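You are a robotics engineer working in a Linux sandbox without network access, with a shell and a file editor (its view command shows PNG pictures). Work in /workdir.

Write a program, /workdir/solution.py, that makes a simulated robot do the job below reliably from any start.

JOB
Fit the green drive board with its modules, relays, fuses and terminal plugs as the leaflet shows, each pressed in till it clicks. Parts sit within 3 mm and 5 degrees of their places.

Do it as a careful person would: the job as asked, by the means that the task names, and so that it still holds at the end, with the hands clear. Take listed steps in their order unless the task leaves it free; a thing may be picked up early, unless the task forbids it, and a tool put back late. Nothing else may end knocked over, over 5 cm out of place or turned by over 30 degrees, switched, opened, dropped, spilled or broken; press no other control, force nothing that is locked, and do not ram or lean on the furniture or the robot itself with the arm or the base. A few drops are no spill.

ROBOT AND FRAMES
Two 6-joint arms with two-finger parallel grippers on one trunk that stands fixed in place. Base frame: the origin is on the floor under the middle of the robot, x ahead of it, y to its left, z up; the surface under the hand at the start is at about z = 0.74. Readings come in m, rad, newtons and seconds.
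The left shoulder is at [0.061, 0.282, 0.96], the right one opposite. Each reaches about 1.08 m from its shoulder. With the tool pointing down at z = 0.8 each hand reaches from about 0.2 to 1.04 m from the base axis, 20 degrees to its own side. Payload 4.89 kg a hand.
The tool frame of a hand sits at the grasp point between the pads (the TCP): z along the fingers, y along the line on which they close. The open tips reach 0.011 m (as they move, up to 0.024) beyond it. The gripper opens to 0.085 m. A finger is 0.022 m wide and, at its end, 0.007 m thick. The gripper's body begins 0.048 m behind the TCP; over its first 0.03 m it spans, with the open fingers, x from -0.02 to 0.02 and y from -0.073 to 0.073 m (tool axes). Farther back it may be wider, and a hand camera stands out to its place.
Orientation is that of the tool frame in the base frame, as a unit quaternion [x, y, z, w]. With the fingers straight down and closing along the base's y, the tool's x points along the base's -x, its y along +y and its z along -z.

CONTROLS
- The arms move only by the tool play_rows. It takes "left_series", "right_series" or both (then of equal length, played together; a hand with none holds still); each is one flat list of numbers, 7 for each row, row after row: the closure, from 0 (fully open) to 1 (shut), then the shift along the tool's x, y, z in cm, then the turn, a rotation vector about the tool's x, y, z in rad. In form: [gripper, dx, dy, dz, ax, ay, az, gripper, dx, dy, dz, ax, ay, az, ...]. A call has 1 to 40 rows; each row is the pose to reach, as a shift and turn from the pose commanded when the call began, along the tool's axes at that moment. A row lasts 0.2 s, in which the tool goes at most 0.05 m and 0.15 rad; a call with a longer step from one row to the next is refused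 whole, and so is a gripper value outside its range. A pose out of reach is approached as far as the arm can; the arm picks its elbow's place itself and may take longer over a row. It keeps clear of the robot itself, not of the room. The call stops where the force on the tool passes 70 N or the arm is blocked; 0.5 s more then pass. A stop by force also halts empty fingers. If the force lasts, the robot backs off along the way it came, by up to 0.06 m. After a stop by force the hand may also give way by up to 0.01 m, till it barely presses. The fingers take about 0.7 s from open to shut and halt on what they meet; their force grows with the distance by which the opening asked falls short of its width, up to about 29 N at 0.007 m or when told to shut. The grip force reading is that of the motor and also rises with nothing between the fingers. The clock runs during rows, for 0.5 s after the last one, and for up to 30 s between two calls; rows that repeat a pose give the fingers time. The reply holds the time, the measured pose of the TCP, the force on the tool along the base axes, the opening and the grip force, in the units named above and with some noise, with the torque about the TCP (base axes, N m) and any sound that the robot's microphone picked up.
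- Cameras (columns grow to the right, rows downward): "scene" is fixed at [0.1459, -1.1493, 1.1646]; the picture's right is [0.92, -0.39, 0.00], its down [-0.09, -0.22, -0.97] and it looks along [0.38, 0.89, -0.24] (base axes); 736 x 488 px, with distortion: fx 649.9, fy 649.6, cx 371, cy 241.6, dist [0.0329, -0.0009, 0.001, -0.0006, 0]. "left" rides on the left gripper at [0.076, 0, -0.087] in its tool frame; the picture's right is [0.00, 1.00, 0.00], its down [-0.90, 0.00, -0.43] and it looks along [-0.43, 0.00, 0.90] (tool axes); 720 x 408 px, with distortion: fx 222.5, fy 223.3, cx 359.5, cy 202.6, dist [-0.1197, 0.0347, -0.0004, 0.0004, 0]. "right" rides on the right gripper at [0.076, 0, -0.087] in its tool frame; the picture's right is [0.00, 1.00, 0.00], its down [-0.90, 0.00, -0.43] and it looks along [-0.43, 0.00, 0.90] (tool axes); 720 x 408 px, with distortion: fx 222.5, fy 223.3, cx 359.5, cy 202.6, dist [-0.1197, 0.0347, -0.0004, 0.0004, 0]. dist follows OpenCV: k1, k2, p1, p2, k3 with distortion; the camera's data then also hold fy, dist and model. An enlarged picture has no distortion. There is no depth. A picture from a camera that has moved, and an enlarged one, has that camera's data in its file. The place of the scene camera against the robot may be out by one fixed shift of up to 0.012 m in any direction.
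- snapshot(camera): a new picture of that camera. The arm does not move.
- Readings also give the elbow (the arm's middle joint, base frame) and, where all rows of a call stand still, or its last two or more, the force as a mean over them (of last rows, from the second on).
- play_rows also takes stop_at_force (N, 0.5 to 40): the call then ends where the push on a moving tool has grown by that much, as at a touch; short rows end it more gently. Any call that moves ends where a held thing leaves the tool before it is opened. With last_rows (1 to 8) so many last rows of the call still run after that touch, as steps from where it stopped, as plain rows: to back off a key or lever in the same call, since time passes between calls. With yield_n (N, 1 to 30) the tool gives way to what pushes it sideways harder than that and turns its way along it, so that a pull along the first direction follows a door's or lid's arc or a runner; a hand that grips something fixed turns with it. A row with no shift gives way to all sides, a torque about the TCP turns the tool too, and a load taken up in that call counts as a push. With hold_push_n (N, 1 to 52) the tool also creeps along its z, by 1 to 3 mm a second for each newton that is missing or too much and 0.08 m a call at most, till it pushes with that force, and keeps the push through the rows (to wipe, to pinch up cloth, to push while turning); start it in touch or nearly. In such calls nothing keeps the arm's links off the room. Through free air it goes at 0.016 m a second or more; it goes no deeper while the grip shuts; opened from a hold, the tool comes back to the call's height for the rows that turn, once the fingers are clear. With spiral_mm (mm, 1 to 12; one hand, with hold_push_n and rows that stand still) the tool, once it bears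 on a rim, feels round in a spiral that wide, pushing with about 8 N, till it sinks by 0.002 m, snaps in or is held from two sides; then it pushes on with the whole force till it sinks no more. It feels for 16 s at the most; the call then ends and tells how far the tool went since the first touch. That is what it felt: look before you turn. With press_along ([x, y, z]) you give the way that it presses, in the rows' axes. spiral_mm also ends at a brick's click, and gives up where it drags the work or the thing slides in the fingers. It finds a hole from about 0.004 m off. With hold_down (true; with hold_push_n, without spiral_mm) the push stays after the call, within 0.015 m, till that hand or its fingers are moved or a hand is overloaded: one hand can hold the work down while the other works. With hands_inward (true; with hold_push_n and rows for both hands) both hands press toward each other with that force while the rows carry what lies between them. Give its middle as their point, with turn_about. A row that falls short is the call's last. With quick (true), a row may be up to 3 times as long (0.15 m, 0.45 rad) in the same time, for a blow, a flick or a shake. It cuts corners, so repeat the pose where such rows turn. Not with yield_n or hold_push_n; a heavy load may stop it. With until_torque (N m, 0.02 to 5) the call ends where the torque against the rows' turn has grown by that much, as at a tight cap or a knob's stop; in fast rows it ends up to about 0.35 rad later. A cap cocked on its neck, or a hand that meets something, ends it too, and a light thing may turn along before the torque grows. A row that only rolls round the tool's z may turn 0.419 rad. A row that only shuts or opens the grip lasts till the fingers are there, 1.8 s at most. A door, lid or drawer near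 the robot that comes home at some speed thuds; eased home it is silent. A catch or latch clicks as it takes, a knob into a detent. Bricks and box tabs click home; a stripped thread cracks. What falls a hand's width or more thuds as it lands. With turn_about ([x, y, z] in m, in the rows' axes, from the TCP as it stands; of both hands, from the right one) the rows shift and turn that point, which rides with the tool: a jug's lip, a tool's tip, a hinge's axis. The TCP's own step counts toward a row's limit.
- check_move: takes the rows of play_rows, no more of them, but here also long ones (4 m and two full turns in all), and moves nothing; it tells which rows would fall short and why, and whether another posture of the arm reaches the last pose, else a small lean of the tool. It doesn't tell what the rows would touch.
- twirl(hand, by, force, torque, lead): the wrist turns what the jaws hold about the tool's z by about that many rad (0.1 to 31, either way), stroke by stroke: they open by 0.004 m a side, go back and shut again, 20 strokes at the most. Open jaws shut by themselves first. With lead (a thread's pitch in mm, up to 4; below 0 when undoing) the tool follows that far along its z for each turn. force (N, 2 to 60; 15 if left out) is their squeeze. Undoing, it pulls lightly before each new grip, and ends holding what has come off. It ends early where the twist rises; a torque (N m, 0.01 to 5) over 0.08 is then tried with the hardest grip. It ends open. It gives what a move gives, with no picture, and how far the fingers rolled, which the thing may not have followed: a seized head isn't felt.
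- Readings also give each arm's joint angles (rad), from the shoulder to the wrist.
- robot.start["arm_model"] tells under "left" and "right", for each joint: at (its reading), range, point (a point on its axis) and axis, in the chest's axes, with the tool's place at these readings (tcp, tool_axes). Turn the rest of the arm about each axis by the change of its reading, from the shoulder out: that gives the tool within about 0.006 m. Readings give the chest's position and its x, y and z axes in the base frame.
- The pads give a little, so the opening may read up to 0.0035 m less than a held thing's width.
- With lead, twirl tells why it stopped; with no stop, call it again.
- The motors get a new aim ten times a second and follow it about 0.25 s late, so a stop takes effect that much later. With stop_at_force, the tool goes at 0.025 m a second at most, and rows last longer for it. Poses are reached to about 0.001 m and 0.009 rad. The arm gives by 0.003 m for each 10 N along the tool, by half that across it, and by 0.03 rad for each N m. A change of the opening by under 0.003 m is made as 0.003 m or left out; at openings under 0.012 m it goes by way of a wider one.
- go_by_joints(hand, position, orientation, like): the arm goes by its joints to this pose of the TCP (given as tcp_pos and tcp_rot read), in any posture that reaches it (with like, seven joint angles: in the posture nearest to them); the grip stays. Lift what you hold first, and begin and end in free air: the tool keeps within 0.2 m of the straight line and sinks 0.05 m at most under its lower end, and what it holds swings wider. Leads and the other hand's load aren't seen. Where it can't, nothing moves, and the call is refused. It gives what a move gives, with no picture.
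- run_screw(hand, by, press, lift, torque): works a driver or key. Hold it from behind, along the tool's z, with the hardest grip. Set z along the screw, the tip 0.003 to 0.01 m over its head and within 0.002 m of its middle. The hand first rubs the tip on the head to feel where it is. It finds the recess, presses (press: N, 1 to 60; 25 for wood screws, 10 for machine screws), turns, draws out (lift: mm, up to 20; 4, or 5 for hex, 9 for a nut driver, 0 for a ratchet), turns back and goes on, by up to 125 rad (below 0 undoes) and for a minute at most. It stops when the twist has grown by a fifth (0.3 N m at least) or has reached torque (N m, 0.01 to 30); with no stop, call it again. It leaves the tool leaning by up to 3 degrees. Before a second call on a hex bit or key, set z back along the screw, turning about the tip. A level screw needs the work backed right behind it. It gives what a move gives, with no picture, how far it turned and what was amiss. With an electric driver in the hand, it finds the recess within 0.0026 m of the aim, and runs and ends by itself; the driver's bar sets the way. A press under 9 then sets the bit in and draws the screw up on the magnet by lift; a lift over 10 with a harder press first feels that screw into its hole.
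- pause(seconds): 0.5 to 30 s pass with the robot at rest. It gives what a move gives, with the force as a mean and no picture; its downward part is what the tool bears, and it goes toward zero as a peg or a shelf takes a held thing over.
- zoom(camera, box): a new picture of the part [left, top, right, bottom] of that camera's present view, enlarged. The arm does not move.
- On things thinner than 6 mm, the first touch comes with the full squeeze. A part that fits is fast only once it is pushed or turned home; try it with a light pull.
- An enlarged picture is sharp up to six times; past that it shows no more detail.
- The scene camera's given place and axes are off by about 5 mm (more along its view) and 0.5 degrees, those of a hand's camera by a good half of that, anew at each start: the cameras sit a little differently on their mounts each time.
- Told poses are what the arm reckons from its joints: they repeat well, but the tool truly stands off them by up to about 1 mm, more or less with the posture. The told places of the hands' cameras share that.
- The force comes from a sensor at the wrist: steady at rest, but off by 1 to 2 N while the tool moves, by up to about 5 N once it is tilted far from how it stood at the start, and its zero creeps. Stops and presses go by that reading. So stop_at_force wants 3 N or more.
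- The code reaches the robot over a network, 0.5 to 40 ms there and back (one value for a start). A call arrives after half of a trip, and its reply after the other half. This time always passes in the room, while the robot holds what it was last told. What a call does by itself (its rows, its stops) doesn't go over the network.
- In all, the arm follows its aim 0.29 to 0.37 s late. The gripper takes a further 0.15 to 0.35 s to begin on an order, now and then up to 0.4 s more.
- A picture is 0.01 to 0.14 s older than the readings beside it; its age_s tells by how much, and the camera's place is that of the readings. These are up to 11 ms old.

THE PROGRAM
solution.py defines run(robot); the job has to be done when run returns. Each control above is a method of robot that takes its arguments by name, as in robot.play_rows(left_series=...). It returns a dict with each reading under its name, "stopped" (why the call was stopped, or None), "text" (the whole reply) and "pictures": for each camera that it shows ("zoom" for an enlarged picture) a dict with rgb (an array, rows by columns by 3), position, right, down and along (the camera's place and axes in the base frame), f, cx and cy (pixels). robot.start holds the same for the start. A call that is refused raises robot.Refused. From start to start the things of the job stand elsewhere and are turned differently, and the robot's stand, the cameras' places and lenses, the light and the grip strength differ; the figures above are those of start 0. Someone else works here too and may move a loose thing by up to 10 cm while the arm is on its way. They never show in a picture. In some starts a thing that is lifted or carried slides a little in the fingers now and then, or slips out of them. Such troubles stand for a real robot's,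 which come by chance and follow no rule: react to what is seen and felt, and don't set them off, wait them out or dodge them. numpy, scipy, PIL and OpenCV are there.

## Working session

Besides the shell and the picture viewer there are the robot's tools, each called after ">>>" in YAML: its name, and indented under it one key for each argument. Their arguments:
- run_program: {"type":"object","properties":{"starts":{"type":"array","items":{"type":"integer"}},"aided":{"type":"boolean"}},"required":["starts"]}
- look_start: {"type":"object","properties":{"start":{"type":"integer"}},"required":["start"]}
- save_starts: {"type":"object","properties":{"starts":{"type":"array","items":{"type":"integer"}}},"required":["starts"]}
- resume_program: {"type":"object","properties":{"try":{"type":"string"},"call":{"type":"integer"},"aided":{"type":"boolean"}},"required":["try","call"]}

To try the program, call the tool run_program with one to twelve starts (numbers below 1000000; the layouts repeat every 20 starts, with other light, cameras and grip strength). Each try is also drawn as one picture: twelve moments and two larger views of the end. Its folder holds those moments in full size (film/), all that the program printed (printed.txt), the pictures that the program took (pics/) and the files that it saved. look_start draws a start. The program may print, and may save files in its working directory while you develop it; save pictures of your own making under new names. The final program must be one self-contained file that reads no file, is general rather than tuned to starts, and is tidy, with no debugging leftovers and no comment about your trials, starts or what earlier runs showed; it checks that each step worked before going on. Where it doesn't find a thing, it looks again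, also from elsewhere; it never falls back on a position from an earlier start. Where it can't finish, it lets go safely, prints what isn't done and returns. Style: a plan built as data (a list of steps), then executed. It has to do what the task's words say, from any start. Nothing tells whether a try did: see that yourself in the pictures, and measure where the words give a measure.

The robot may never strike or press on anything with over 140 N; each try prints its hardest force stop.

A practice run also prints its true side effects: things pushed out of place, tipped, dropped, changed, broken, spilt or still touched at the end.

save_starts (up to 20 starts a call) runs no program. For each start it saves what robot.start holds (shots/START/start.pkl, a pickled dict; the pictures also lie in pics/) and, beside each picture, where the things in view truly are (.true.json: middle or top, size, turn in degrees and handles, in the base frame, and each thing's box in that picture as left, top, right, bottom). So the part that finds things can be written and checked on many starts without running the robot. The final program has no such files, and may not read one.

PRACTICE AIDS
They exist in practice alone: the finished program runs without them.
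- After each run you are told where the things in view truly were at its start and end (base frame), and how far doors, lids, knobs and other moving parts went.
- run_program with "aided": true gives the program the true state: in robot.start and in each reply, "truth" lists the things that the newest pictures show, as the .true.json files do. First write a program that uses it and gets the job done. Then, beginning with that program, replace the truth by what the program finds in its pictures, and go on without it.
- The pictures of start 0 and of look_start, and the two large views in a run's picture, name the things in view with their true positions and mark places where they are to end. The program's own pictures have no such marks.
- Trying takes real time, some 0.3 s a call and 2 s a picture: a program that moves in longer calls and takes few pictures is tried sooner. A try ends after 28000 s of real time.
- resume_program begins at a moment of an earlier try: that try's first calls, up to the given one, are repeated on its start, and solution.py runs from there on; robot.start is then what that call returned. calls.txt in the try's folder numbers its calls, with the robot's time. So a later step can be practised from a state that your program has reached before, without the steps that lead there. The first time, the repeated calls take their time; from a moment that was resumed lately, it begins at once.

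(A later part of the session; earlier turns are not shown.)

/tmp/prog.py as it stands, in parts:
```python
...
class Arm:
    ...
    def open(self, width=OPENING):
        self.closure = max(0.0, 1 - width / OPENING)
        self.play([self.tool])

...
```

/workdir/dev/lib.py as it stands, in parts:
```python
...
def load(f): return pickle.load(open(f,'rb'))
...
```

```bash
cd /workdir; cat src/p4_vision.py; cat dev/debug.py
```

```text
# ---------------------------------------------------------------- colours

# Each colour as it looks where the bench reads BENCH: its tones, and how much white sheen it can take.
BENCH = np.array([84.0, 110.0, 108.0])
COLOURS = {
    "bench": ([(84, 110, 108)], 0),
    "tape": ([(187, 150, 55)], 15),
    "red": ([(126, 28, 28), (176, 51, 49)], 110),
    "blue": ([(25, 55, 125), (58, 97, 165)], 110),
    "purple": ([(61, 38, 79), (66, 30, 98), (127, 84, 158)], 110),
    "pcb": ([(46, 95, 58), (34, 92, 50)], 110),
    "green": ([(58, 130, 64)], 15),
    "yellow": ([(194, 155, 29)], 15),
    "orange": ([(189, 94, 31)], 15),
    "pink": ([(188, 110, 126)], 15),
    "brass": ([(117, 84, 28), (170, 125, 40)], 15),
    "grey": ([(102, 101, 97), (130, 130, 126)], 0),
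    "metal": ([(110, 104, 94), (190, 183, 168)], 0),
    "white": ([(167, 162, 147), (208, 202, 185)], 0),
    "dark": ([(61, 59, 54)], 0),
    "black": ([(20, 20, 19), (36, 34, 32)], 0),
    "beige": ([(186, 175, 148), (150, 140, 118)], 0),
}
TONE_START, TONE_STEP, TONE_COUNT = np.array([-1.3, -1.8, 2.5]), np.array([0.03, 0.03, 0.12]), (104, 108, 28)


def tone(rgb):
    """Red against green, blue against both, and brightness, all as logarithms."""
    return np.log(rgb + 12) @ np.array([[1, -1, 0], [-0.5, -0.5, 1], [1 / 3, 1 / 3, 1 / 3]], "f4").T


@lru_cache(maxsize=None)
def tone_table(colour):
    """How well each tone matches the colour, in any light."""
    bases, sheen = COLOURS[colour]
    axes = [(start + step * np.arange(count)).astype("f4") for start, step, count in zip(TONE_START, TONE_STEP, TONE_COUNT)]
    table = np.zeros(TONE_COUNT, "f4")
    for base, shade, white in product(bases, (0.5, 0.65, 0.8, 1, 1.25), np.linspace(0, sqrt(sheen), 1 + sheen // 12) ** 2):
        centre = tone(np.minimum(np.multiply(base, shade) + white, 255))
        spread = 0.07 + 0.08 * norm(centre[:2])
        a, b, light = (np.exp(-0.5 * ((axis - c) / s) ** 2) for axis, c, s in zip(axes, centre, (spread, spread, 0.2)))
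        table = np.maximum(table, (a[:, None, None] * b[:, None] * light).astype("f4"))
    return np.minimum(1.5 * table, 1).astype("f2").ravel()


def tone_numbers(rgb):
    cells = np.clip(np.round((tone(rgb) - TONE_START) / TONE_STEP), 0, np.subtract(TONE_COUNT, 1)).astype(int)
    return np.ravel_multi_index(np.moveaxis(cells, -1, 0), TONE_COUNT)


def matches(numbers, colour):
    return tone_table(colour)[numbers].astype("f4")


def white_balance(images):
    """The gains that make the bench, which fills most of these pictures, read BENCH."""
    pixels = np.vstack([cv2.blur(image, (5, 5))[::5, ::5].reshape(-1, 3) for image in images]).astype("f4")
    usual = np.median(pixels, axis=0)
    for tolerance in (0.2, 0.1, 0.06):
        usual = np.median(pixels[norm((tone(pixels) - tone(usual))[:, :2]) < tolerance], axis=0)
    return (BENCH / usual).astype("f4")


# ---------------------------------------------------------------- pictures

class Camera:
    """What is learnt about a hand camera: how it sits off its told pose, and its colour gains."""

    def __init__(self):
        self.offset, self.gains = np.eye(4), np.ones(3, "f4")


def camera_frame(picture):
    axes = Rotation.from_matrix(np.c_[picture["right"], picture["down"], picture["along"]]).as_matrix()
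    return pose(axes, picture["position"])


class View:
    """An enlarged picture of a hand camera. before may hold the same view from an earlier time."""

    def __init__(self, picture, camera, tool, width):
        self.rgb, self.focal, self.centre = picture["rgb"], picture["f"], np.array([picture["cx"], picture["cy"]])
        self.told, self.camera, self.before = camera_frame(picture), camera, None
        self.tool, self.fingers = tool, fingers(round(width / MM))
        self.size = np.array(self.rgb.shape[1::-1])

    @property
    def frame(self):
        return self.told @ self.camera.offset

    @property
    def eye(self):
        return self.frame[:3, 3]

    def project(self, points):
        local = apply(inverse(self.frame), points)
        return self.focal * local[..., :2] / np.maximum(local[..., 2:], 1e-3) + self.centre

    def sample(self, points, pitch):
        """The balanced colours at an array of points spaced by pitch, and which of them are in plain sight."""
        pixels = self.project(points).astype("f4")
        blur = 0.4 * pitch * self.focal / norm(points.reshape(-1, 3).mean(0) - self.eye)
        rgb = cv2.remap(cv2.GaussianBlur(self.rgb, (0, 0), max(blur, 0.8)), pixels, None, cv2.INTER_LINEAR,
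                        borderMode=cv2.BORDER_REPLICATE)
        seen = cv2.remap(1 - self.silhouette(self.fingers, self.tool, 4), pixels, None, cv2.INTER_NEAREST)
        return rgb * self.camera.gains, seen > 0

    def silhouette(self, shape, frame, margin):
        """A mask of the pixels that the shape covers, grown by margin pixels."""
        mask = np.zeros(self.rgb.shape[:2], "u1")
        for solid in shape.solids:
            corners = np.clip(self.project(apply(frame, np.vstack([solid.lower, solid.upper]))), -2e4, 2e4)
            cv2.fillConvexPoly(mask, cv2.convexHull(np.round(corners).astype("i4")), 1)
        return cv2.dilate(mask, disc(margin))

    def shows(self, points, screens=()):
        """Which points lie in the picture, and not behind the fingers or the (shape, frame) screens."""
        pixels = self.project(points)
        shown = ((pixels > 4) & (pixels < self.size - 5)).all(1)
        for shape, frame, margin in [(self.fingers, self.tool, 0.8 * MM)] + [(*screen, 0) for screen in screens]:
            eye = apply(inverse(frame), self.eye)
            shown &= shape.cast(eye, apply(inverse(frame), points) - eye, margin).min(1) > 0.998
        return shown


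def disc(radius):
    return cv2.getStructuringElement(cv2.MORPH_ELLIPSE, (2 * int(radius) + 1,) * 2)


def evidence(view, points, pitch, colours):
    """For each colour, how much more the view shows it than the background at an array of points."""
    rgb, seen = view.sample(points, pitch)
    numbers = tone_numbers(rgb)
    background = matches(numbers, "bench")
    if view.before is not None:
        earlier = np.sqrt(view.before.sample(points, pitch)[0] + 8)
        change = np.min([norm(np.sqrt(rgb + 8) - np.roll(earlier, by, (0, 1))) for by in product((-1, 0, 1), repeat=2)], axis=0)
        background = np.maximum(background, np.exp(-(change / 0.9) ** 2))
    return [(matches(numbers, colour) * (1 - background) - background) * seen for colour in colours], rgb, seen


# ---------------------------------------------------------------- finding a shape's pose

Fit = namedtuple("Fit", "frame score colour edges")  # colour, edges: how well each agrees in the worst view
EDGE_WAYS = 8
EDGE_WORTH = 4 * MM  # an edge counts like a strip of the right colour this wide
ON_BENCH = (0.01, 0.01, 0.5 * MM, 0.003, 0.003, 0.2)  # how far a fit may shift along, and turn about, each axis
FREE = (0.01, 0.01, 0.01, 0.3, 0.3, 0.3)


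class Patch:
    """The part of a view around a point, resampled as layers: one for each colour and each edge direction."""

    def __init__(self, view, shape, middle, reach):
        self.view, self.shape, self.eye = view, shape, view.eye
        self.axes = aligning(Z, unit(middle - self.eye))
        self.focal = norm(middle - self.eye) / shape.grain
        self.half = int(1.15 * (shape.radius + reach) / shape.grain) + 3
        fine = (np.arange(4 * self.half + 2) - 2 * self.half - 0.5) * shape.grain / 2
        points = middle + fine[None, :, None] * self.axes[:, 0] + fine[:, None, None] * self.axes[:, 1]
        layers, rgb, seen = evidence(view, points, shape.grain / 2, shape.colours)
        across, down = (cv2.Sobel(np.sqrt(rgb + 8), -1, *order) / 4 for order in ((1, 0), (0, 1)))
        plus, cross = np.sum(across ** 2 - down ** 2, -1), 2 * np.sum(across * down, -1)
        seen = cv2.erode(seen.astype("u1"), disc(2))
        for way in np.arange(EDGE_WAYS) * 2 * pi / EDGE_WAYS:
            strength = np.sqrt(np.maximum(-plus * cos(way) - cross * sin(way), 0))
            layers.append((cv2.dilate(np.clip(strength / 1.5 - 0.1, 0, 1), disc(1)) - 0.3) * seen)
        self.layers = np.stack([cv2.resize(layer.astype("f4"), None, fx=0.5, fy=0.5, interpolation=cv2.INTER_AREA)
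                                for layer in layers])

    def cells(self, points):
        local = (points - self.eye) @ self.axes
        return self.focal * local[..., :2] / local[..., 2:] + self.half

    def scores(self, frame, reach):
        """How well the shape fits when it is shifted across the patch by up to reach cells."""
        surface, colours, edge, ways = self.shape.look(apply(inverse(frame), self.eye))
        ways = ways @ frame[:3, :3].T @ self.axes
        ways = np.round(np.arctan2(ways[:, 1], ways[:, 0]) / pi * EDGE_WAYS).astype(int) % EDGE_WAYS
        windows = sliding_window_view(self.layers, (2 * reach + 1,) * 2, axis=(1, 2))
        total, grain = 0, self.shape.grain
        for points, layer, worth in ((surface, colours, (1.6 * grain) ** 2),
                                     (edge, len(self.shape.colours) + ways, EDGE_WORTH * grain)):
            u, v = np.clip(np.round(self.cells(apply(frame, points))).astype(int) - reach, 0, windows.shape[1] - 1).T
            total = total + worth * windows[layer, v, u].sum(0)
        return total

    def grade(self, frame, screens):
        """The score of a pose, its mean colour evidence, and the share of its edges that are there."""
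        surface, colours = self.shape.surface(apply(inverse(frame), self.eye), self.shape.grain)
        surface = apply(frame, surface)
        u, v = np.clip(np.round(self.cells(surface)).astype(int), 0, 2 * self.half).T
        colour = self.layers[colours, v, u][self.view.shows(surface, screens)]
        _, _, miss, strength, crisp = find_edges(self.view, self.shape, frame, self.shape.grain, screens)
        support = strength * np.exp(-(miss / (0.4 * self.shape.grain)) ** 2)
        score = self.shape.grain * (self.shape.grain * colour.sum() + EDGE_WORTH * crisp @ (support - 0.3))
        return score, colour.sum() / max(len(colour), len(surface) / 4), crisp @ support / (crisp.sum() + 5)


def find_edges(view, shape, frame, reach, screens=()):
    """Looks for the shape's edges within reach of where the pose puts them.

    Gives the edge points, the normals of the planes through them and the eye, how far along
    these the edges were found, how strong they are, and how crisp they should be.
    """
    points, ways, crisp = shape.outline(apply(inverse(frame), view.eye))
    points, ways = apply(frame, points), ways @ frame[:3, :3].T
    normals = np.cross(ways, unit(points - view.eye))
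    keep = view.shows(points, screens) & (norm(normals) > 0.3)
    points, ways, normals, crisp = points[keep], ways[keep], unit(normals[keep]), crisp[keep]
    if not keep.any():
        return points, normals, crisp, crisp, crisp
    pitch = max(norm(points.mean(0) - view.eye) / view.focal, reach / 12)
    offsets = steps(max(reach, 1.5 * pitch) + 2 * pitch, pitch)
    lines = points[:, None] + offsets[:, None] * normals[:, None]
    soft = softened(view)
    profile = np.mean([cv2.remap(soft, view.project(lines + aside * pitch * ways[:, None]).astype("f4"), None,
                                 cv2.INTER_LINEAR, borderMode=cv2.BORDER_REPLICATE) for aside in (-1.5, 0, 1.5)], axis=0)
    slope, offsets = norm(profile[:, 2:] - profile[:, :-2]), offsets[2:-2]
    left, middle, right = slope[:, :-2], slope[:, 1:-1], slope[:, 2:]
    peak = (middle > left) & (middle >= right)
    best = np.arange(len(points)), np.argmax(
        peak * np.minimum(middle, 2 + 0.2 * middle) * np.exp(-0.5 * (offsets / (0.6 * reach)) ** 2), axis=1)
    left, middle, right = left[best], middle[best], right[best]
    miss = offsets[best[1]] + pitch * np.clip(0.5 * (left - right) / np.minimum(left - 2 * middle + right, -1e-6), -0.5, 0.5)
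    return points, normals, miss, np.clip((middle - 0.25) / 0.8, 0, 1) * peak[best], crisp


@lru_cache(maxsize=4)
def softened(view):
    return cv2.GaussianBlur(np.sqrt(view.rgb * view.camera.gains + 8), (0, 0), 0.8)


def refine(views, shape, frame, freedom, reaches, screens=(), axes=np.eye(3)):
    """Draws the pose onto the edges in the views. freedom is given along the axes, reaches in mm."""
    stiffness, moved = 1 / np.square(freedom), np.zeros(6)
    for reach in np.multiply(reaches, MM):
        middle = apply(frame, shape.middle)
        normal_matrix, pull = np.diag(stiffness), -stiffness * moved
        for view in views:
            points, normals, miss, strength, crisp = find_edges(view, shape, frame, reach, screens)
            slopes = np.c_[normals @ axes, np.cross(points - middle, normals) @ axes]
            weights = strength * crisp / (1 + (miss / (0.35 * reach)) ** 2) ** 2 / (0.5 * MM) ** 2
            normal_matrix += slopes.T @ (slopes * weights[:, None])
            pull += slopes.T @ (weights * miss)
        change = np.linalg.solve(normal_matrix, pull)
        moved += change
        frame = shape.centred(turn(axes @ change[3:]) @ frame[:3, :3], middle + axes @ change[:3])
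    return frame


def graded(patches, frame, screens=()):
    scores, colours, edges = zip(*(patch.grade(frame, screens) for patch in patches))
    return Fit(frame, sum(scores), min(colours), min(edges))


def search(views, shape, frames, shifts, freedom, screens=(), axes=np.eye(3), keep=6):
    """Tries every frame at every shift, refines the best that differ, and gives the best Fit of those."""
    middle = np.mean([apply(frame, shape.middle) for frame in frames], axis=0)
    patches = [Patch(view, shape, middle, norm(shifts).max() + 0.005) for view in views]
    moves = [np.round(patch.cells(middle + shifts) - patch.half).astype(int) for patch in patches]
    reach, tried = abs(np.array(moves)).max(), []
    for frame in frames:
        total = sum(patch.scores(frame, reach)[move[:, 1] + reach, move[:, 0] + reach] for patch, move in zip(patches, moves))
        tried.append((total.max(), shifted(frame, shifts[total.argmax()])))
    chosen = []
    for _, frame in sorted(tried, key=lambda entry: -entry[0]):
        twins = [frame, frame @ pose(turn(pi * Z))] if shape.symmetric else [frame]
        if len(chosen) < keep and all(angle_between(twin, other) > 0.25 for twin in twins for other in chosen):
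            chosen.append(frame)
    reaches = np.array([2, 2, 1.5, 1, 1, 0.6]) * shape.grain / MM
    fits = [graded(patches, refine(views, shape, frame, freedom, reaches, screens, axes), screens) for frame in chosen]
    best = max(fits, key=lambda fit: fit.score).frame
    return graded(patches, refine(views, shape, best, freedom, (1, 0.8, 0.6), screens, axes), screens)


def search_near(views, shape, frame, reach, freedom, screens=()):
    """The best Fit close to an expected pose."""
    middle, pitch = apply(frame, shape.middle), 2 * shape.grain / shape.radius
    frames = [shape.centred(turn(yaw * Z) @ frame[:3, :3], middle) for yaw in steps(2 * pitch, pitch)]
    return search(views, shape, frames, level_shifts(reach, shape.grain), freedom, screens, keep=1)


def level_shifts(reach, pitch):
    shifts = grid(steps(reach, pitch), steps(reach, pitch), [0])
    return shifts[norm(shifts) <= reach]


def search_bench(views, shape, place, reach, rests=None, screens=()):
    """The best Fit among the poses in which the shape rests on the bench near the place."""
    count = int(min(72, 1.8 * shape.radius / shape.grain))
    frames = [pose(turn(2 * pi * k / count * Z), (place[0], place[1], TABLE)) @ rest
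              for rest in rests or shape.rests for k in range(count)]
    return search(views, shape, frames, level_shifts(reach, shape.grain), ON_BENCH, screens)


def search_anyhow(views, shape, place, reach, screens=()):
    """The best Fit in any attitude, near the place in space; this takes two views."""
    frames = [shape.centred(turn(k * pi / 10 * Z) @ aligning(up, Z), place) for up in directions(130) for k in range(20)]
    shifts = grid(*[steps(reach, shape.grain)] * 3)
    return search(views, shape, frames, shifts[norm(shifts) <= reach], FREE, screens, keep=16)


def spots(view, shape, height, wanted=None):
    """(strength, place) wherever the view shows the shape's colours gathered, the strongest first."""
    pitch, own = 2 * MM, shape.solids[0].colour
    points = ground(view, pitch) + height * Z
    layers = dict(zip(shape.colours, evidence(view, points, pitch, shape.colours)[0]))
    amount = np.maximum(layers[own], 0.3 * np.max(list(layers.values()), axis=0)).clip(0)
    amount = cv2.GaussianBlur(amount if wanted is None else amount * wanted(points), (0, 0), shape.radius / pitch / 3)
    peaks = (amount > 0.07) & (amount == cv2.dilate(amount, np.ones((int(1.5 * shape.radius / pitch),) * 2)))
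    return sorted(zip(amount[peaks], points[peaks]), key=lambda spot: -spot[0])


def ground(view, pitch):
    """An array of points on the bench that covers what the view shows of it steeply enough."""
    rays = np.c_[(grid((0, 1), (0, 1)) * view.size - view.centre) / view.focal, np.ones(4)] @ view.frame[:3, :3].T
    ends = view.eye[:2] + (view.eye[2] - TABLE) * np.clip(rays[:, :2] / np.maximum(-rays[:, 2:], 0.1), -1.4, 1.4)
    xs, ys = (np.arange(round(low / pitch), round(high / pitch)) * pitch for low, high in zip(ends.min(0), ends.max(0)))
    return grid(xs, ys, [TABLE]).reshape(len(xs), len(ys), 3)


def calibrate(views, board, frames):
    """Sets the camera's offset so that all views agree on one level board on the bench, and gives its pose.

    frames holds the board's pose as fitted in each view.
    """
    camera, marks = views[0].camera, []
    for view, frame in zip(views, frames):
        points, normals, miss, strength, crisp = find_edges(view, board, frame, 0.7 * MM)
        seen = apply(inverse(view.frame), points + miss[:, None] * normals)
        planes = normals @ view.frame[:3, :3]
        weights = np.sqrt(strength * crisp / (1 + (miss / (0.3 * MM)) ** 2)) / MM
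        marks.append((view.told, apply(inverse(frame), points), planes, np.sum(seen * planes, 1), weights))

    def unpack(x):
        return pose(turn(x[3:6]), x[:3]), pose(turn(x[8] * Z), (x[6], x[7], TABLE))

    def misses(x):
        offset, common = unpack(x)
        return np.concatenate([x[:6] / np.repeat([3 * MM, 0.005], 3)] + [
            weights * (np.sum(apply(inverse(told @ offset) @ common, points) * planes, 1) - depth)
            for told, points, planes, depth, weights in marks])

    start = np.r_[np.zeros(6), frames[0][:2, 3], atan2(frames[0][1, 0], frames[0][0, 0])]
    camera.offset, common = unpack(least_squares(misses, start, x_scale=MM).x)
    return common




# ================================================================ DEV ONLY
import pickle as _pk, time as _time, sys as _sys, traceback as _tb, os as _os
cv2.setNumThreads(1)
np.set_printoptions(precision=3, suppress=True, linewidth=200)
_log = open("log.txt", "w", buffering=1)
_S = dict(n=0, calls=0, t=0.0, truth=None)
def _say(*a):
    print(f"[c{_S['calls']} v{_S['n']} t{_S['t']:.0f} cpu{_time.process_time():.0f}]", *a, file=_log)
def _fmt(T):
    return "None" if T is None else f"p={np.round(T[:3,3]*1e3,1)} up={np.round(T[2,:3],2)} yaw={np.degrees(atan2(T[1,0],T[0,0])):.0f}"
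def _ff(f): return f"s{f.score*1e6:.0f} c{f.colour:.2f} e{f.edges:.2f} {_fmt(f.frame)}"
class _Robot:
    def __init__(s, r): s.r, s.Refused, s.start = r, r.Refused, r.start
    def __getattr__(s, name):
        def call(**kw):
            try: o = getattr(s.r, name)(**kw)
            except s.Refused as e:
                _S['calls'] += 1; _say("REFUSED", name, e); raise
            _S['calls'] += 1; _S['t'] = o.get('time', _S['t']); _S['truth'] = o.get('truth')
            if name == 'play_rows':
                side = 'left' if 'left_series' in kw else 'right'
                ex = [l for l in o['text'].split('\n') if not l.startswith(('left_', 'right_', 'time', 'chest', 'truth')) and 'joints allow' not in l and 'as much as was asked' not in l]
                if ex or 'stop_at_force' in kw or 'hold_push_n' in kw:
                    _say("   rows", side, len(kw[side+'_series'])//7, {k: v for k, v in kw.items() if 'series' not in k}, np.array(o[side+'_tcp_pos'])*1e3, o[side+'_force'], o[side+'_gripper_width'], 'STOP' if o['stopped'] else '', ' '.join(ex)[:300])
            return o
        return call
_photo = Arm.photo
def _photo2(self, target, size):
    v = _photo(self, target, size); _S['n'] += 1; v.n = _S['n']
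    _pk.dump(dict(jpg=cv2.imencode('.png', v.rgb)[1], focal=v.focal, centre=v.centre, told=v.told, tool=v.tool, width=self.width, side=self.side,
                  offset=self.camera.offset, gains=self.camera.gains, truth=_S['truth'], target=target, who=_sys._getframe(1).f_code.co_name + '<' + _sys._getframe(2).f_code.co_name), open(f"v{v.n:03d}.pkl", "wb"))
    return v
Arm.photo = _photo2
_names = {id(s): k for k, s in dict(PARTS, stand=STAND).items()}
def _wrap_search(name):
    f = globals()[name]
    def g(views, shape, *a, **k):
        r = f(views, shape, *a, **k); who = _sys._getframe(1).f_code.co_name
        if not who.startswith('search'):
            _say("  ", who, name, [v.n for v in views], _names.get(id(shape), 'board'), _ff(r))
            _pk.dump(([v.n for v in views], _names.get(id(shape), 'board'), r.frame, who), open("fits.pkl", "ab"))
        return r
    globals()[name] = g
for _n in ("search_near", "search_bench", "search_anyhow", "search"): _wrap_search(_n)
_graded = graded
def graded(patches, frame, screens=()):
    r = _graded(patches, frame, screens); who = _sys._getframe(1).f_code.co_name
    if who in ('measure_hold', 'calibrate'):
        _say("  ", who, 'graded', [p.view.n for p in patches], _ff(r))
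        _pk.dump(([p.view.n for p in patches], _names.get(id(patches[0].shape), 'board'), r.frame, who), open("fits.pkl", "ab"))
    return r
def _wrap(cls, name, show):
    f = getattr(cls, name)
    def g(self, *a, **k):
        try: r = f(self, *a, **k)
        except (Trouble, Stuck) as e:
            _say(name, "RAISED", type(e).__name__, e); raise
        m = show(self, r, *a, **k)
        if m is not None: _say(name, m)
        return r
    setattr(cls, name, g)
def _mv(m):
    if m is None: return "None"
    return f"{m.arm.side} -> {m.fixture.name} {_fmt(m.place)} | w{m.grasp.width*1e3:.1f} gap{m.gap*1e3:.1f} tip{np.round(apply(m.grasp.tool, Z*tip_length(m.grasp.width))*1e3,1)} z{np.round(m.grasp.tool[:3,2],2)}"
def _dg(a, b):
    D = inverse(b.tool) @ a.tool; m = (apply(inverse(b.tool), Z*0.015) - apply(inverse(a.tool), Z*0.015)) * 1e3
    return f"moved {m.round(2)} rot {np.degrees(rotation_vector(D[:3,:3])).round(1)}"
_wrap(Planner, 'first_move', lambda s, r, fr, progress_only=False: None if progress_only else _mv(r))
_wrap(Planner, 'move_from_hand', lambda s, r, *a, **k: _mv(r))
_wrap(Job, 'find', lambda s, r, k: f"{k} {_fmt(r)}")
_wrap(Job, 'calibrate', lambda s, r, arm: f"{arm.side} {arm.camera.offset[:3,3]*1e3} {rotation_vector(arm.camera.offset[:3,:3])*1e3}")
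_wrap(Job, 'measure_hold', lambda s, r, arm, shape, grasp, *a, **k: _dg(grasp, r if isinstance(r, Grasp) else r[0]))
_wrap(Job, 'press', lambda s, r, move, goal, *a, **k: f"{r} left {(move.arm.tool[:3,3]-goal[:3,3])*1e3}")
_wrap(Job, 'set_down', lambda s, r, *a, **k: f"{r}")
_wrap(Job, 'check_seat', lambda s, r, step: f"{step.name} {r} =========")
for _n in ('pick', 'bring', 'lower', 'let_go', 'track', 'view_board'): _wrap(Job, _n, lambda *a, **k: None)
_run = run
def run(robot):
    try: _run(_Robot(robot))
    except Exception: _say(_tb.format_exc()); raise
    finally: print(f"calls {_S['calls']} views {_S['n']} sim {_S['t']:.0f} cpu {_time.process_time():.0f}")
```

```bash
cd /workdir; sed -n '150,260p' runs/012_start3/log.txt | cut -c1-260
```

```text
[c239 v54 t505 cpu41]    inspect search_near [54] bridge s1319 c0.68 e0.58 p=[762.8  42.5 739.9] up=[0. 0. 1.] yaw=20
[c241 v55 t508 cpu41]    inspect search_near [54, 55] bridge s2609 c0.45 e0.54 p=[762.9  42.2 740.4] up=[-0.  0.  1.] yaw=20
[c241 v55 t508 cpu42]    inspect search_bench [54, 55] bridge s2627 c0.45 e0.54 p=[763.   42.2 740.4] up=[-0.  0.  1.] yaw=20
[c241 v55 t508 cpu47]    inspect search_anyhow [54, 55] bridge s2221 c0.46 e0.45 p=[761.6  42.5 740. ] up=[-0.12  0.03  0.99] yaw=20
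[c241 v55 t508 cpu47] find bridge p=[762.9  42.2 740.4] up=[-0.  0.  1.] yaw=20
[c241 v55 t508 cpu47] first_move right -> board p=[-75.    2.   18.5] up=[0. 0. 1.] yaw=0 | w26.0 gap12.0 tip[0.  7.3 9.9] z[ 0.  0. -1.]
[c245 v56 t524 cpu47]    pick search_near [56] bridge s1441 c0.46 e0.78 p=[762.5  43.2 740.6] up=[-0.  0.  1.] yaw=20
[c249 v56 t532 cpu47]    rows right 16 {'stop_at_force': 5} [760.3  50.  774.4] [-0.8, -0.2, -1.0] 0.0381  
[c253 v57 t539 cpu48]    measure_hold graded [57] s755 c0.20 e0.70 p=[ 502.1 -158.6  807.8] up=[0.   0.01 1.  ] yaw=12
[c253 v57 t539 cpu48] measure_hold moved [-0.12 -0.37  0.01] rot [ 0.  -0.1 -0.1]
[c254 v58 t539 cpu48]    track search_near [58] board s21573 c0.71 e0.85 p=[ 574.4 -144.3  740.4] up=[-0.   -0.01  1.  ] yaw=12
[c256 v58 t543 cpu48]    rows right 9 {'stop_at_force': 5} [ 499.2 -150.7  806.8] [-0.5, 0.0, -1.0] 0.0259  
[c260 v58 t551 cpu48]    rows right 17 {'stop_at_force': 28} [ 499.  -150.6  793.6] [-1.2, -0.7, -0.4] 0.0259 STOP heard: snap
[c260 v58 t551 cpu48] press True left [0.019 0.396 0.531]
[c265 v59 t558 cpu49]    track search_near [59] board s32999 c0.69 e0.81 p=[ 574.2 -144.4  740. ] up=[-0. -0.  1.] yaw=12
[c267 v60 t564 cpu49]    track search_near [60] board s33809 c0.74 e0.80 p=[ 574.4 -144.9  740. ] up=[-0. -0.  1.] yaw=12
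[c267 v60 t564 cpu49]    check_seat search_near [59, 60] bridge s2040 c0.59 e0.42 p=[ 500.6 -157.7  760.4] up=[0.   0.04 1.  ] yaw=12
[c267 v60 t564 cpu50]    check_seat search_near [59, 60] bridge s2129 c0.58 e0.47 p=[ 500.1 -157.9  761.2] up=[-0.06  0.04  1.  ] yaw=12
[c267 v60 t564 cpu50]    check_seat search_near [59, 60] bridge s2046 c0.59 e0.43 p=[ 500.3 -158.3  761.5] up=[-0.05  0.02  1.  ] yaw=12
[c267 v60 t564 cpu50]    check_seat search_near [59, 60] bridge s1653 c0.55 e0.27 p=[ 502.9 -158.5  766. ] up=[ 0.07 -0.01  1.  ] yaw=12
[c267 v60 t564 cpu50] check_seat bridge module L False =========
[c270 v61 t570 cpu50]    track search_near [61] board s32173 c0.68 e0.81 p=[ 574.1 -144.6  740.2] up=[-0. -0.  1.] yaw=12
[c272 v62 t575 cpu51]    track search_near [62] board s32488 c0.73 e0.80 p=[ 574.1 -145.   740.4] up=[-0. -0.  1.] yaw=12
[c272 v62 t575 cpu56]    find_on_board search_anyhow [61, 62] bridge s1614 c0.41 e0.42 p=[ 501.3 -157.7  760. ] up=[0.08 0.03 1.  ] yaw=13
[c276 v64 t588 cpu57]    find_on_board search_near [63, 64, 61, 62] bridge s4117 c0.41 e0.43 p=[ 501.3 -157.7  759.7] up=[0.08 0.02 1.  ] yaw=12
[c276 v64 t588 cpu57] find bridge p=[ 501.3 -157.7  759.7] up=[0.08 0.02 1.  ] yaw=12
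[c276 v64 t588 cpu57] first_move right -> board p=[-75.    2.   18.5] up=[0. 0. 1.] yaw=0 | w22.0 gap12.0 tip[-1.3  2.  16.3] z[-0.09  0.   -1.  ]
[c279 v65 t594 cpu57]    pick search_near [65] bridge s1181 c0.47 e0.65 p=[ 502.2 -157.6  759.8] up=[0.08 0.02 1.  ] yaw=12
[c283 v65 t600 cpu57]    rows right 9 {'stop_at_force': 5} [ 499.6 -157.3  800.2] [-0.3, -0.7, -0.6] 0.0344  
[c286 v65 t604 cpu57]    rows right 5 {} [ 500.7 -156.1  851.8] [-0.9, -0.1, -1.4] 0.0221  heard: pop
[c287 v66 t604 cpu57]    measure_hold graded [66] s682 c0.34 e0.65 p=[ 500.1 -158.8  811.2] up=[-0.01 -0.    1.  ] yaw=12
[c287 v66 t604 cpu57] measure_hold moved [-0.08 -0.41  0.07] rot [ 0.1 -0.  -0. ]
[c288 v67 t604 cpu58]    track search_near [67] board s16592 c0.75 e0.82 p=[ 570.4 -146.1  740.7] up=[0. 0. 1.] yaw=12
[c292 v67 t611 cpu58]    rows right 9 {'stop_at_force': 5} [ 496.6 -157.5  812.9] [-0.7, -0.5, -0.8] 0.0221  
[c296 v67 t619 cpu58]    rows right 18 {'stop_at_force': 28} [ 497.6 -158.2  798.4] [-0.6, 0.4, -1.1] 0.0221 STOP heard: snap
[c296 v67 t619 cpu58] press True left [ 0.705 -0.268 -1.256]
[c301 v68 t628 cpu58]    track search_near [68] board s33379 c0.70 e0.81 p=[ 570.  -146.3  740. ] up=[-0. -0.  1.] yaw=12
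[c303 v69 t634 cpu59]    track search_near [69] board s33467 c0.74 e0.80 p=[ 570.1 -146.4  740.2] up=[-0. -0.  1.] yaw=13
[c303 v69 t634 cpu59]    check_seat search_near [68, 69] bridge s2060 c0.59 e0.44 p=[ 496.5 -159.8  760.6] up=[0.01 0.03 1.  ] yaw=12
[c303 v69 t634 cpu59]    check_seat search_near [68, 69] bridge s2128 c0.59 e0.47 p=[ 495.9 -160.3  761.4] up=[-0.06  0.02  1.  ] yaw=13
[c303 v69 t634 cpu59]    check_seat search_near [68, 69] bridge s2090 c0.59 e0.44 p=[ 496.  -160.7  761.7] up=[-0.05  0.01  1.  ] yaw=13
[c303 v69 t634 cpu59]    check_seat search_near [68, 69] bridge s1587 c0.55 e0.31 p=[ 497.5 -160.9  766.9] up=[-0.05 -0.01  1.  ] yaw=13
[c303 v69 t634 cpu59] check_seat bridge module L False =========
[c306 v70 t640 cpu60]    track search_near [70] board s32230 c0.68 e0.82 p=[ 570.  -146.2  739.8] up=[-0. -0.  1.] yaw=12
[c308 v71 t645 cpu60]    track search_near [71] board s31374 c0.72 e0.80 p=[ 570.1 -146.6  740.2] up=[-0. -0.  1.] yaw=13
[c308 v71 t645 cpu65]    find_on_board search_anyhow [70, 71] bridge s1326 c0.58 e0.25 p=[ 553.1 -151.9  766.5] up=[ 0.13  0.53 -0.84] yaw=-166
[c308 v71 t645 cpu71]    find_on_board search_anyhow [70, 71] bridge s1472 c0.51 e0.29 p=[ 503.7 -158.   758.5] up=[-0.15  0.4   0.9 ] yaw=-74
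[c310 v72 t660 cpu71]    inspect search_near [72] bridge s1287 c0.65 e0.57 p=[ 618.8 -464.   740. ] up=[0. 0. 1.] yaw=-170
[c310 v72 t660 cpu71]    sightings search_bench [72] bridge s1297 c0.66 e0.58 p=[ 618.8 -464.   739.9] up=[0. 0. 1.] yaw=-170
[c310 v72 t660 cpu71]    sightings search_bench [72] bridge s-5 c0.02 e0.28 p=[ 676.4 -277.8  739.9] up=[-0.  0.  1.] yaw=-86
[c312 v73 t664 cpu71]    inspect search_near [72, 73] bridge s2683 c0.52 e0.47 p=[ 619.  -463.9  741.2] up=[-0. -0.  1.] yaw=-170
[c312 v73 t664 cpu72]    inspect search_bench [72, 73] bridge s2681 c0.52 e0.46 p=[ 619.  -463.9  741.2] up=[-0. -0.  1.] yaw=-170
[c312 v73 t664 cpu76]    inspect search_anyhow [72, 73] bridge s2191 c0.50 e0.43 p=[ 619.8 -464.7  741.6] up=[-0.08  0.07  0.99] yaw=-168
[c312 v73 t664 cpu76] find bridge p=[ 619.  -463.9  741.2] up=[-0. -0.  1.] yaw=-170
[c312 v73 t664 cpu76] first_move right -> board p=[-75.    2.   18.5] up=[0. 0. 1.] yaw=0 | w26.0 gap12.0 tip[0.  2.8 9.9] z[ 0.  0. -1.]
[c316 v74 t678 cpu76]    pick search_near [74] bridge s1573 c0.70 e0.78 p=[ 619.4 -464.   740.9] up=[-0. -0.  1.] yaw=-170
[c320 v74 t686 cpu76]    rows right 16 {'stop_at_force': 5} [ 619.5 -467.1  775. ] [0.1, -0.5, -0.5] 0.0381  
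[c325 v75 t697 cpu76]    measure_hold graded [75] s779 c0.53 e0.63 p=[ 496.2 -161.8  808. ] up=[ 0.01 -0.01  1.  ] yaw=13
[c325 v75 t697 cpu76] measure_hold moved [-0.16  0.15  0.02] rot [-0.1 -0.2  0.2]
[c326 v76 t697 cpu77]    track search_near [76] board s20789 c0.75 e0.84 p=[ 570.1 -145.9  741. ] up=[ 0. -0.  1.] yaw=12
[c330 v76 t704 cpu77]    rows right 9 {'stop_at_force': 5} [ 495.3 -156.9  821.1] [0.1, -1.0, -0.3] 0.0259 STOP 
[c330 v76 t704 cpu77] lower RAISED Trouble the part met something on the way down
[c331 v76 t705 cpu77] move_from_hand right -> bench p=[ 380. -155.  740.] up=[0. 0. 1.] yaw=20 | w26.0 gap0.0 tip[-0.2  3.2 10.1] z[-0.  0. -1.]
[c333 v76 t713 cpu77]    rows right 35 {'stop_at_force': 3} [ 379.4 -152.1  775. ] [-0.6, -0.8, -0.2] 0.0259 STOP 
[c339 v77 t726 cpu77]    track search_near [77] board s32317 c0.68 e0.82 p=[ 570.  -146.2  740. ] up=[-0.  0.  1.] yaw=12
[c341 v78 t731 cpu78]    track search_near [78] board s31551 c0.72 e0.80 p=[ 570.3 -146.7  740.4] up=[-0. -0.  1.] yaw=13
[c341 v78 t731 cpu84]    find_on_board search_anyhow [77, 78] bridge s1850 c0.93 e0.24 p=[ 555.  -149.1  767.1] up=[ 0.07 -0.07 -1.  ] yaw=-167
[c341 v78 t731 cpu89]    find_on_board search_anyhow [77, 78] bridge s1986 c0.58 e0.37 p=[ 497.3 -159.9  760.6] up=[0.08 0.01 1.  ] yaw=14
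[c345 v80 t748 cpu89]    find_on_board search_near [79, 80, 77, 78] bridge s4594 c0.58 e0.42 p=[ 497.5 -160.   759.9] up=[0.09 0.02 1.  ] yaw=12
[c345 v80 t748 cpu89] find bridge p=[ 497.5 -160.   759.9] up=[0.09 0.02 1.  ] yaw=12
[c345 v80 t748 cpu89] first_move left -> board p=[-75.    2.   18.5] up=[0. 0. 1.] yaw=0 | w22.0 gap12.0 tip[-1.3  2.  16.3] z[-0.09  0.   -1.  ]
[c350 v81 t763 cpu89]    pick search_near [81] bridge s1354 c0.43 e0.79 p=[ 497.6 -160.5  759.7] up=[0.08 0.02 1.  ] yaw=12
[c354 v81 t769 cpu89]    rows left 9 {'stop_at_force': 5} [ 494.4 -159.8  799.8] [-0.1, 0.3, 0.8] 0.0339  
[c357 v81 t773 cpu89]    rows left 5 {} [ 496.  -159.8  849.1] [-0.3, -0.3, -0.1] 0.0221  heard: pop
[c358 v82 t773 cpu89]    measure_hold graded [82] s738 c0.29 e0.77 p=[ 496.  -162.2  809.1] up=[-0.01 -0.01  1.  ] yaw=12
[c358 v82 t773 cpu89] measure_hold moved [ 0.03  0.22 -0.08] rot [-0.2 -0.6  0. ]
[c359 v83 t773 cpu90]    track search_near [83] board s14009 c0.64 e0.85 p=[ 567.3 -148.   740.7] up=[ 0. -0.  1.] yaw=12
[c362 v83 t779 cpu90]    rows left 9 {'stop_at_force': 5} [ 493.1 -159.3  811.9] [-0.6, -0.4, 1.1] 0.0221  
[c366 v83 t787 cpu90]    rows left 18 {'stop_at_force': 28} [ 493.  -159.1  798.6] [-5.1, 5.2, 24.2] 0.0221  heard: snap
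[c366 v83 t787 cpu90] press True left [-0.018  0.128 -0.561]
[c371 v84 t797 cpu90]    track search_near [84] board s34891 c0.72 e0.84 p=[ 566.8 -147.6  740. ] up=[-0. -0.  1.] yaw=12
[c373 v85 t801 cpu91]    track search_near [85] board s35067 c0.76 e0.84 p=[ 566.5 -147.6  740.2] up=[-0. -0.  1.] yaw=12
[c373 v85 t801 cpu91]    check_seat search_near [84, 85] bridge s2173 c0.61 e0.47 p=[ 493.3 -161.6  759.9] up=[ 0.01 -0.03  1.  ] yaw=11
[c373 v85 t801 cpu91]    check_seat search_near [84, 85] bridge s1949 c0.59 e0.38 p=[ 492.4 -159.9  761.5] up=[-0.05  0.    1.  ] yaw=12
[c373 v85 t801 cpu92]    check_seat search_near [84, 85] bridge s1939 c0.60 e0.34 p=[ 492.5 -160.6  761.5] up=[-0.05  0.    1.  ] yaw=11
[c373 v85 t801 cpu92]    check_seat search_near [84, 85] bridge s1820 c0.46 e0.38 p=[ 490.3 -161.7  768.7] up=[-0.05 -0.03  1.  ] yaw=11
[c373 v85 t801 cpu92] check_seat bridge module L True =========
[c376 v86 t808 cpu92]    track search_near [86] board s35170 c0.72 e0.86 p=[ 566.7 -147.4  740.2] up=[-0. -0.  1.] yaw=12
[c378 v87 t812 cpu93]    track search_near [87] board s35034 c0.76 e0.84 p=[ 566.7 -147.4  740.2] up=[-0. -0.  1.] yaw=12
[c382 v88 t825 cpu93]    inspect search_near [88] bridge s1428 c0.68 e0.65 p=[ 379.9 -155.2  740.6] up=[-0.    0.01  1.  ] yaw=20
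[c384 v89 t829 cpu93]    inspect search_near [88, 89] bridge s2742 c0.47 e0.62 p=[ 380.  -155.2  741.3] up=[-0.01  0.01  1.  ] yaw=20
[c384 v89 t829 cpu94]    inspect search_bench [88, 89] bridge s2750 c0.47 e0.62 p=[ 380.1 -155.3  741.3] up=[-0.  0.  1.] yaw=20
[c384 v89 t829 cpu94] find bridge p=[ 380.  -155.2  741.3] up=[-0.01  0.01  1.  ] yaw=20
[c384 v89 t829 cpu94] first_move right -> board p=[-17.    2.   18.5] up=[0. 0. 1.] yaw=0 | w26.0 gap12.0 tip[0.  2.8 9.9] z[ 0.  0. -1.]
[c388 v90 t839 cpu94]    pick search_near [90] bridge s1515 c0.65 e0.78 p=[ 380.2 -155.   741.2] up=[-0.    0.01  1.  ] yaw=20
[c392 v90 t846 cpu94]    rows right 15 {'stop_at_force': 5} [ 379.9 -152.5  774.8] [-0.8, -1.0, -1.1] 0.0384  
[c396 v91 t852 cpu94]    measure_hold graded [91] s722 c0.47 e0.62 p=[ 549.5 -148.6  807.9] up=[ 0.   -0.01  1.  ] yaw=12
[c396 v91 t852 cpu94] measure_hold moved [ 0.32 -0.05  0.08] rot [-0.1 -0.5  0.2]
[c397 v92 t852 cpu95]    track search_near [92] board s24777 c0.75 e0.84 p=[ 566.8 -146.5  740.7] up=[ 0. -0.  1.] yaw=12
[c400 v92 t858 cpu95]    rows right 9 {'stop_at_force': 5} [ 549.3 -146.2  806.1] [-0.7, -0.6, -1.0] 0.0259  
[c403 v92 t864 cpu95]    rows right 18 {'stop_at_force': 28} [ 549.6 -145.6  793.9] [-1.0, -0.9, 0.5] 0.0259 STOP heard: snap
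[c403 v92 t864 cpu95] press True left [0.317 0.32  1.019]
[c408 v93 t872 cpu96]    track search_near [93] board s33471 c0.70 e0.78 p=[ 566.8 -146.8  740.1] up=[ 0.   -0.01  1.  ] yaw=12
[c410 v94 t876 cpu96]    track search_near [94] board s33329 c0.72 e0.79 p=[ 567.2 -146.6  740.2] up=[-0. -0.  1.] yaw=12
[c410 v94 t876 cpu96]    check_seat search_near [93, 94] bridge s2060 c0.59 e0.26 p=[ 551.3 -148.7  758.3] up=[ 0.02 -0.03  1.  ] yaw=12
[c410 v94 t876 cpu97]    check_seat search_near [93, 94] bridge s2047 c0.59 e0.28 p=[ 549.7 -148.8  760.4] up=[-0.06 -0.02  1.  ] yaw=12
[c410 v94 t876 cpu97]    check_seat search_near [93, 94] bridge s1902 c0.56 e0.36 p=[ 548.3 -147.3  763.1] up=[-0.05  0.01  1.  ] yaw=12
[c410 v94 t876 cpu97]    check_seat search_near [93, 94] bridge s1487 c0.46 e0.22 p=[ 549.5 -146.2  769.6] up=[0.03 0.01 1.  ] yaw=12
[c410 v94 t876 cpu97] check_seat bridge module R False =========
[c415 v95 t891 cpu97]    track search_near [95] board s33920 c0.69 e0.84 p=[ 566.8 -147.8  740.2] up=[-0. -0.  1.] yaw=12
[c417 v96 t895 cpu98]    track search_near [96] board s33683 c0.73 e0.82 p=[ 566.6 -147.6  740.2] up=[-0. -0.  1.] yaw=12
```

```bash
cd /workdir; cat dev/lib.py; ls runs/012_start3 | head -30 | tr '\n' ' '; python3 - <<'E'
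import pickle
for n in (60,69,85,94,134):
    d=pickle.load(open(f'runs/012_start3/v{n:03d}.pkl','rb'))
    print(n,d['who'])
    for t in d['truth'] or []:
        if 'bridge' in str(t.get('name')) or 'board' in str(t.get('name')): print('  ',{k:v for k,v in t.items() if k not in('box',)})
E
```

```text
import sys,glob,pickle,time,os
src=''.join(open(f).read() for f in sorted(glob.glob('/workdir/src/p[0-9]*.py')))
open('/tmp/prog.py','w').write(src) if not os.path.exists('/tmp/prog.py') or open('/tmp/prog.py').read()!=src else None
sys.path.insert(0,'/tmp')
from prog import *
import prog
cv2.setNumThreads(1)
np.set_printoptions(precision=4,suppress=True,linewidth=170)
def load(f): return pickle.load(open(f,'rb'))
d=np.radians
REST={'relay':turn(-pi/2*Y),'yellow fuse':turn(d(88)*X),'pink fuse':turn(d(88)*X),'green plug':turn(d(90)*X),'orange plug':turn(d(90)*X),'radio':turn(d(107)*Y)@turn(pi*Z)}
HGT={'bridge':27,'controller':19,'converter':21,'radio':37,'relay':34,'yellow fuse':30.6,'pink fuse':30.6,'green plug':25,'orange plug':25,'stand':14,'board':28}
BOARD=Shape(bare_board(),BOARD_GRAIN)
SH=dict(PARTS,stand=STAND,board=BOARD)
def kind_of(name):
    for k in ('bridge','controller','converter','radio','relay','stand'):
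        if k in name: return k
    if name=='drive board': return 'board'
    if name.endswith('fuse'): return name
    if name.endswith('terminal plug'): return name.split()[0]+' plug'
def true_pose(t):
    k=kind_of(t['name']); R=turn(d(t['yaw'])*Z)@(REST.get(k,np.eye(3)) if t['tilt']>30 else np.eye(3))
    p=np.array(t['centre'])-R@[0,0,HGT[k]*5e-4]; p[2]+=0.74-(SH[k].corners@R.T+p)[:,2].min()
    return k,pose(R,p)
def err(sh,A,B):
    a=min(angle_between(A,B),angle_between(A@pose(turn(pi*Z)),B) if sh.symmetric else 9)
    return (apply(A,sh.middle)-apply(B,sh.middle))*1e3,np.degrees(a)
def draw(view,shape,T,im=None,col=(0,255,255),screens=()):
    im=view.rgb[:,:,::-1].copy() if im is None else im
    P=apply(T,shape.outline(apply(inverse(T),view.eye))[0]); P=P[view.shows(P,screens)]
    for u in view.project(P): cv2.circle(im,tuple(np.round(u*16).astype(int)),12,col,-1,cv2.LINE_AA,4)
    return im
def old_view(pic,cam): return View(pic,cam,pose(pic['tcp'][1],pic['tcp'][0]),pic['width'])
def old_cams(dn):
    DL=load('/workdir/dev/deltas.pkl'); out={}
    for side in ('left','right'):
        c=Camera(); x=DL[dn,side]; c.offset=pose(turn(x[3:]),x[:3]); c.gains=white_balance([load(f)['rgb'] for f in sorted(glob.glob(f'{dn}/survey_{side}_*.pkl'))]); out[side]=c
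    return out
def sheet(ims,cols,path,s=1):
    ims=[cv2.resize(i,None,fx=s,fy=s,interpolation=cv2.INTER_AREA) for i in ims]
    h=max(i.shape[0] for i in ims); w=max(i.shape[1] for i in ims)
    W=np.zeros((h*((len(ims)+cols-1)//cols),w*cols,3),np.uint8)
    for k,im in enumerate(ims): W[k//cols*h:k//cols*h+im.shape[0],k%cols*w:k%cols*w+im.shape[1]]=im
    cv2.imwrite(path,W)
def label(im,t): cv2.putText(im,t,(4,20),0,0.65,(0,255,255),2); return im
calls.txt film film.png fits.pkl log.txt pics printed.txt solution.py v001.pkl v002.pkl v003.pkl v004.pkl v005.pkl v006.pkl v007.pkl v008.pkl v009.pkl v010.pkl v011.pkl v012.pkl v013.pkl v014.pkl v015.pkl v016.pkl v017.pkl v018.pkl v019.pkl v020.pkl v021.pkl v022.pkl 60 look<view_board
   {'name': 'drive board', 'centre': [0.574, -0.145, 0.754], 'size': [0.228, 0.156, 0.028], 'yaw': 12.0, 'tilt': 0, 'foot_top_z': [0.74, 0.768]}
   {'name': 'bridge module', 'centre': [0.501, -0.158, 0.772], 'size': [0.04, 0.034, 0.027], 'yaw': 12.0, 'tilt': 0, 'foot_top_z': [0.759, 0.786]}
   {'name': 'bridge module', 'centre': [0.619, -0.464, 0.753], 'size': [0.04, 0.034, 0.027], 'yaw': -170.0, 'tilt': 0, 'foot_top_z': [0.74, 0.767]}
   {'name': 'blue bearing bridge', 'centre': [0.545, 0.445, 0.755], 'size': [0.212, 0.022, 0.006], 'yaw': -90.0, 'tilt': 0, 'foot_top_z': [0.752, 0.758]}
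69 look<view_board
   {'name': 'drive board', 'centre': [0.57, -0.146, 0.754], 'size': [0.228, 0.156, 0.028], 'yaw': 12.0, 'tilt': 0, 'foot_top_z': [0.74, 0.768]}
   {'name': 'bridge module', 'centre': [0.497, -0.16, 0.772], 'size': [0.04, 0.034, 0.027], 'yaw': 12.0, 'tilt': 0, 'foot_top_z': [0.759, 0.786]}
   {'name': 'bridge module', 'centre': [0.619, -0.464, 0.753], 'size': [0.04, 0.034, 0.027], 'yaw': -170.0, 'tilt': 0, 'foot_top_z': [0.74, 0.767]}
   {'name': 'blue bearing bridge', 'centre': [0.545, 0.445, 0.755], 'size': [0.212, 0.022, 0.006], 'yaw': -90.0, 'tilt': 0, 'foot_top_z': [0.752, 0.758]}
85 look<view_board
   {'name': 'drive board', 'centre': [0.567, -0.147, 0.754], 'size': [0.228, 0.156, 0.028], 'yaw': 12.0, 'tilt': 0, 'foot_top_z': [0.74, 0.768]}
   {'name': 'bridge module', 'centre': [0.494, -0.16, 0.772], 'size': [0.04, 0.034, 0.027], 'yaw': 12.0, 'tilt': 0, 'foot_top_z': [0.759, 0.786]}
   {'name': 'bridge module', 'centre': [0.38, -0.155, 0.753], 'size': [0.04, 0.034, 0.027], 'yaw': 20.0, 'tilt': 0, 'foot_top_z': [0.74, 0.767]}
94 look<view_board
   {'name': 'drive board', 'centre': [0.567, -0.147, 0.754], 'size': [0.228, 0.156, 0.028], 'yaw': 12.0, 'tilt': 0, 'foot_top_z': [0.74, 0.768]}
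   {'name': 'bridge module', 'centre': [0.494, -0.16, 0.773], 'size': [0.04, 0.034, 0.027], 'yaw': 12.0, 'tilt': 0, 'foot_top_z': [0.759, 0.786]}
   {'name': 'bridge module', 'centre': [0.55, -0.148, 0.772], 'size': [0.04, 0.034, 0.027], 'yaw': 12.0, 'tilt': 0, 'foot_top_z': [0.759, 0.786]}
   {'name': 'blue bearing bridge', 'centre': [0.545, 0.445, 0.755], 'size': [0.212, 0.022, 0.006], 'yaw': -90.0, 'tilt': 0, 'foot_top_z': [0.752, 0.758]}
134 look<second_look
   {'name': 'drive board', 'centre': [0.567, -0.147, 0.754], 'size': [0.228, 0.156, 0.028], 'yaw': 12.0, 'tilt': 0, 'foot_top_z': [0.74, 0.768]}
   {'name': 'bridge module', 'centre': [0.494, -0.16, 0.773], 'size': [0.04, 0.034, 0.027], 'yaw': 12.0, 'tilt': 0, 'foot_top_z': [0.759, 0.786]}
   {'name': 'bridge module', 'centre': [0.55, -0.148, 0.772], 'size': [0.04, 0.034, 0.027], 'yaw': 12.0, 'tilt': 0, 'foot_top_z': [0.759, 0.786]}
```

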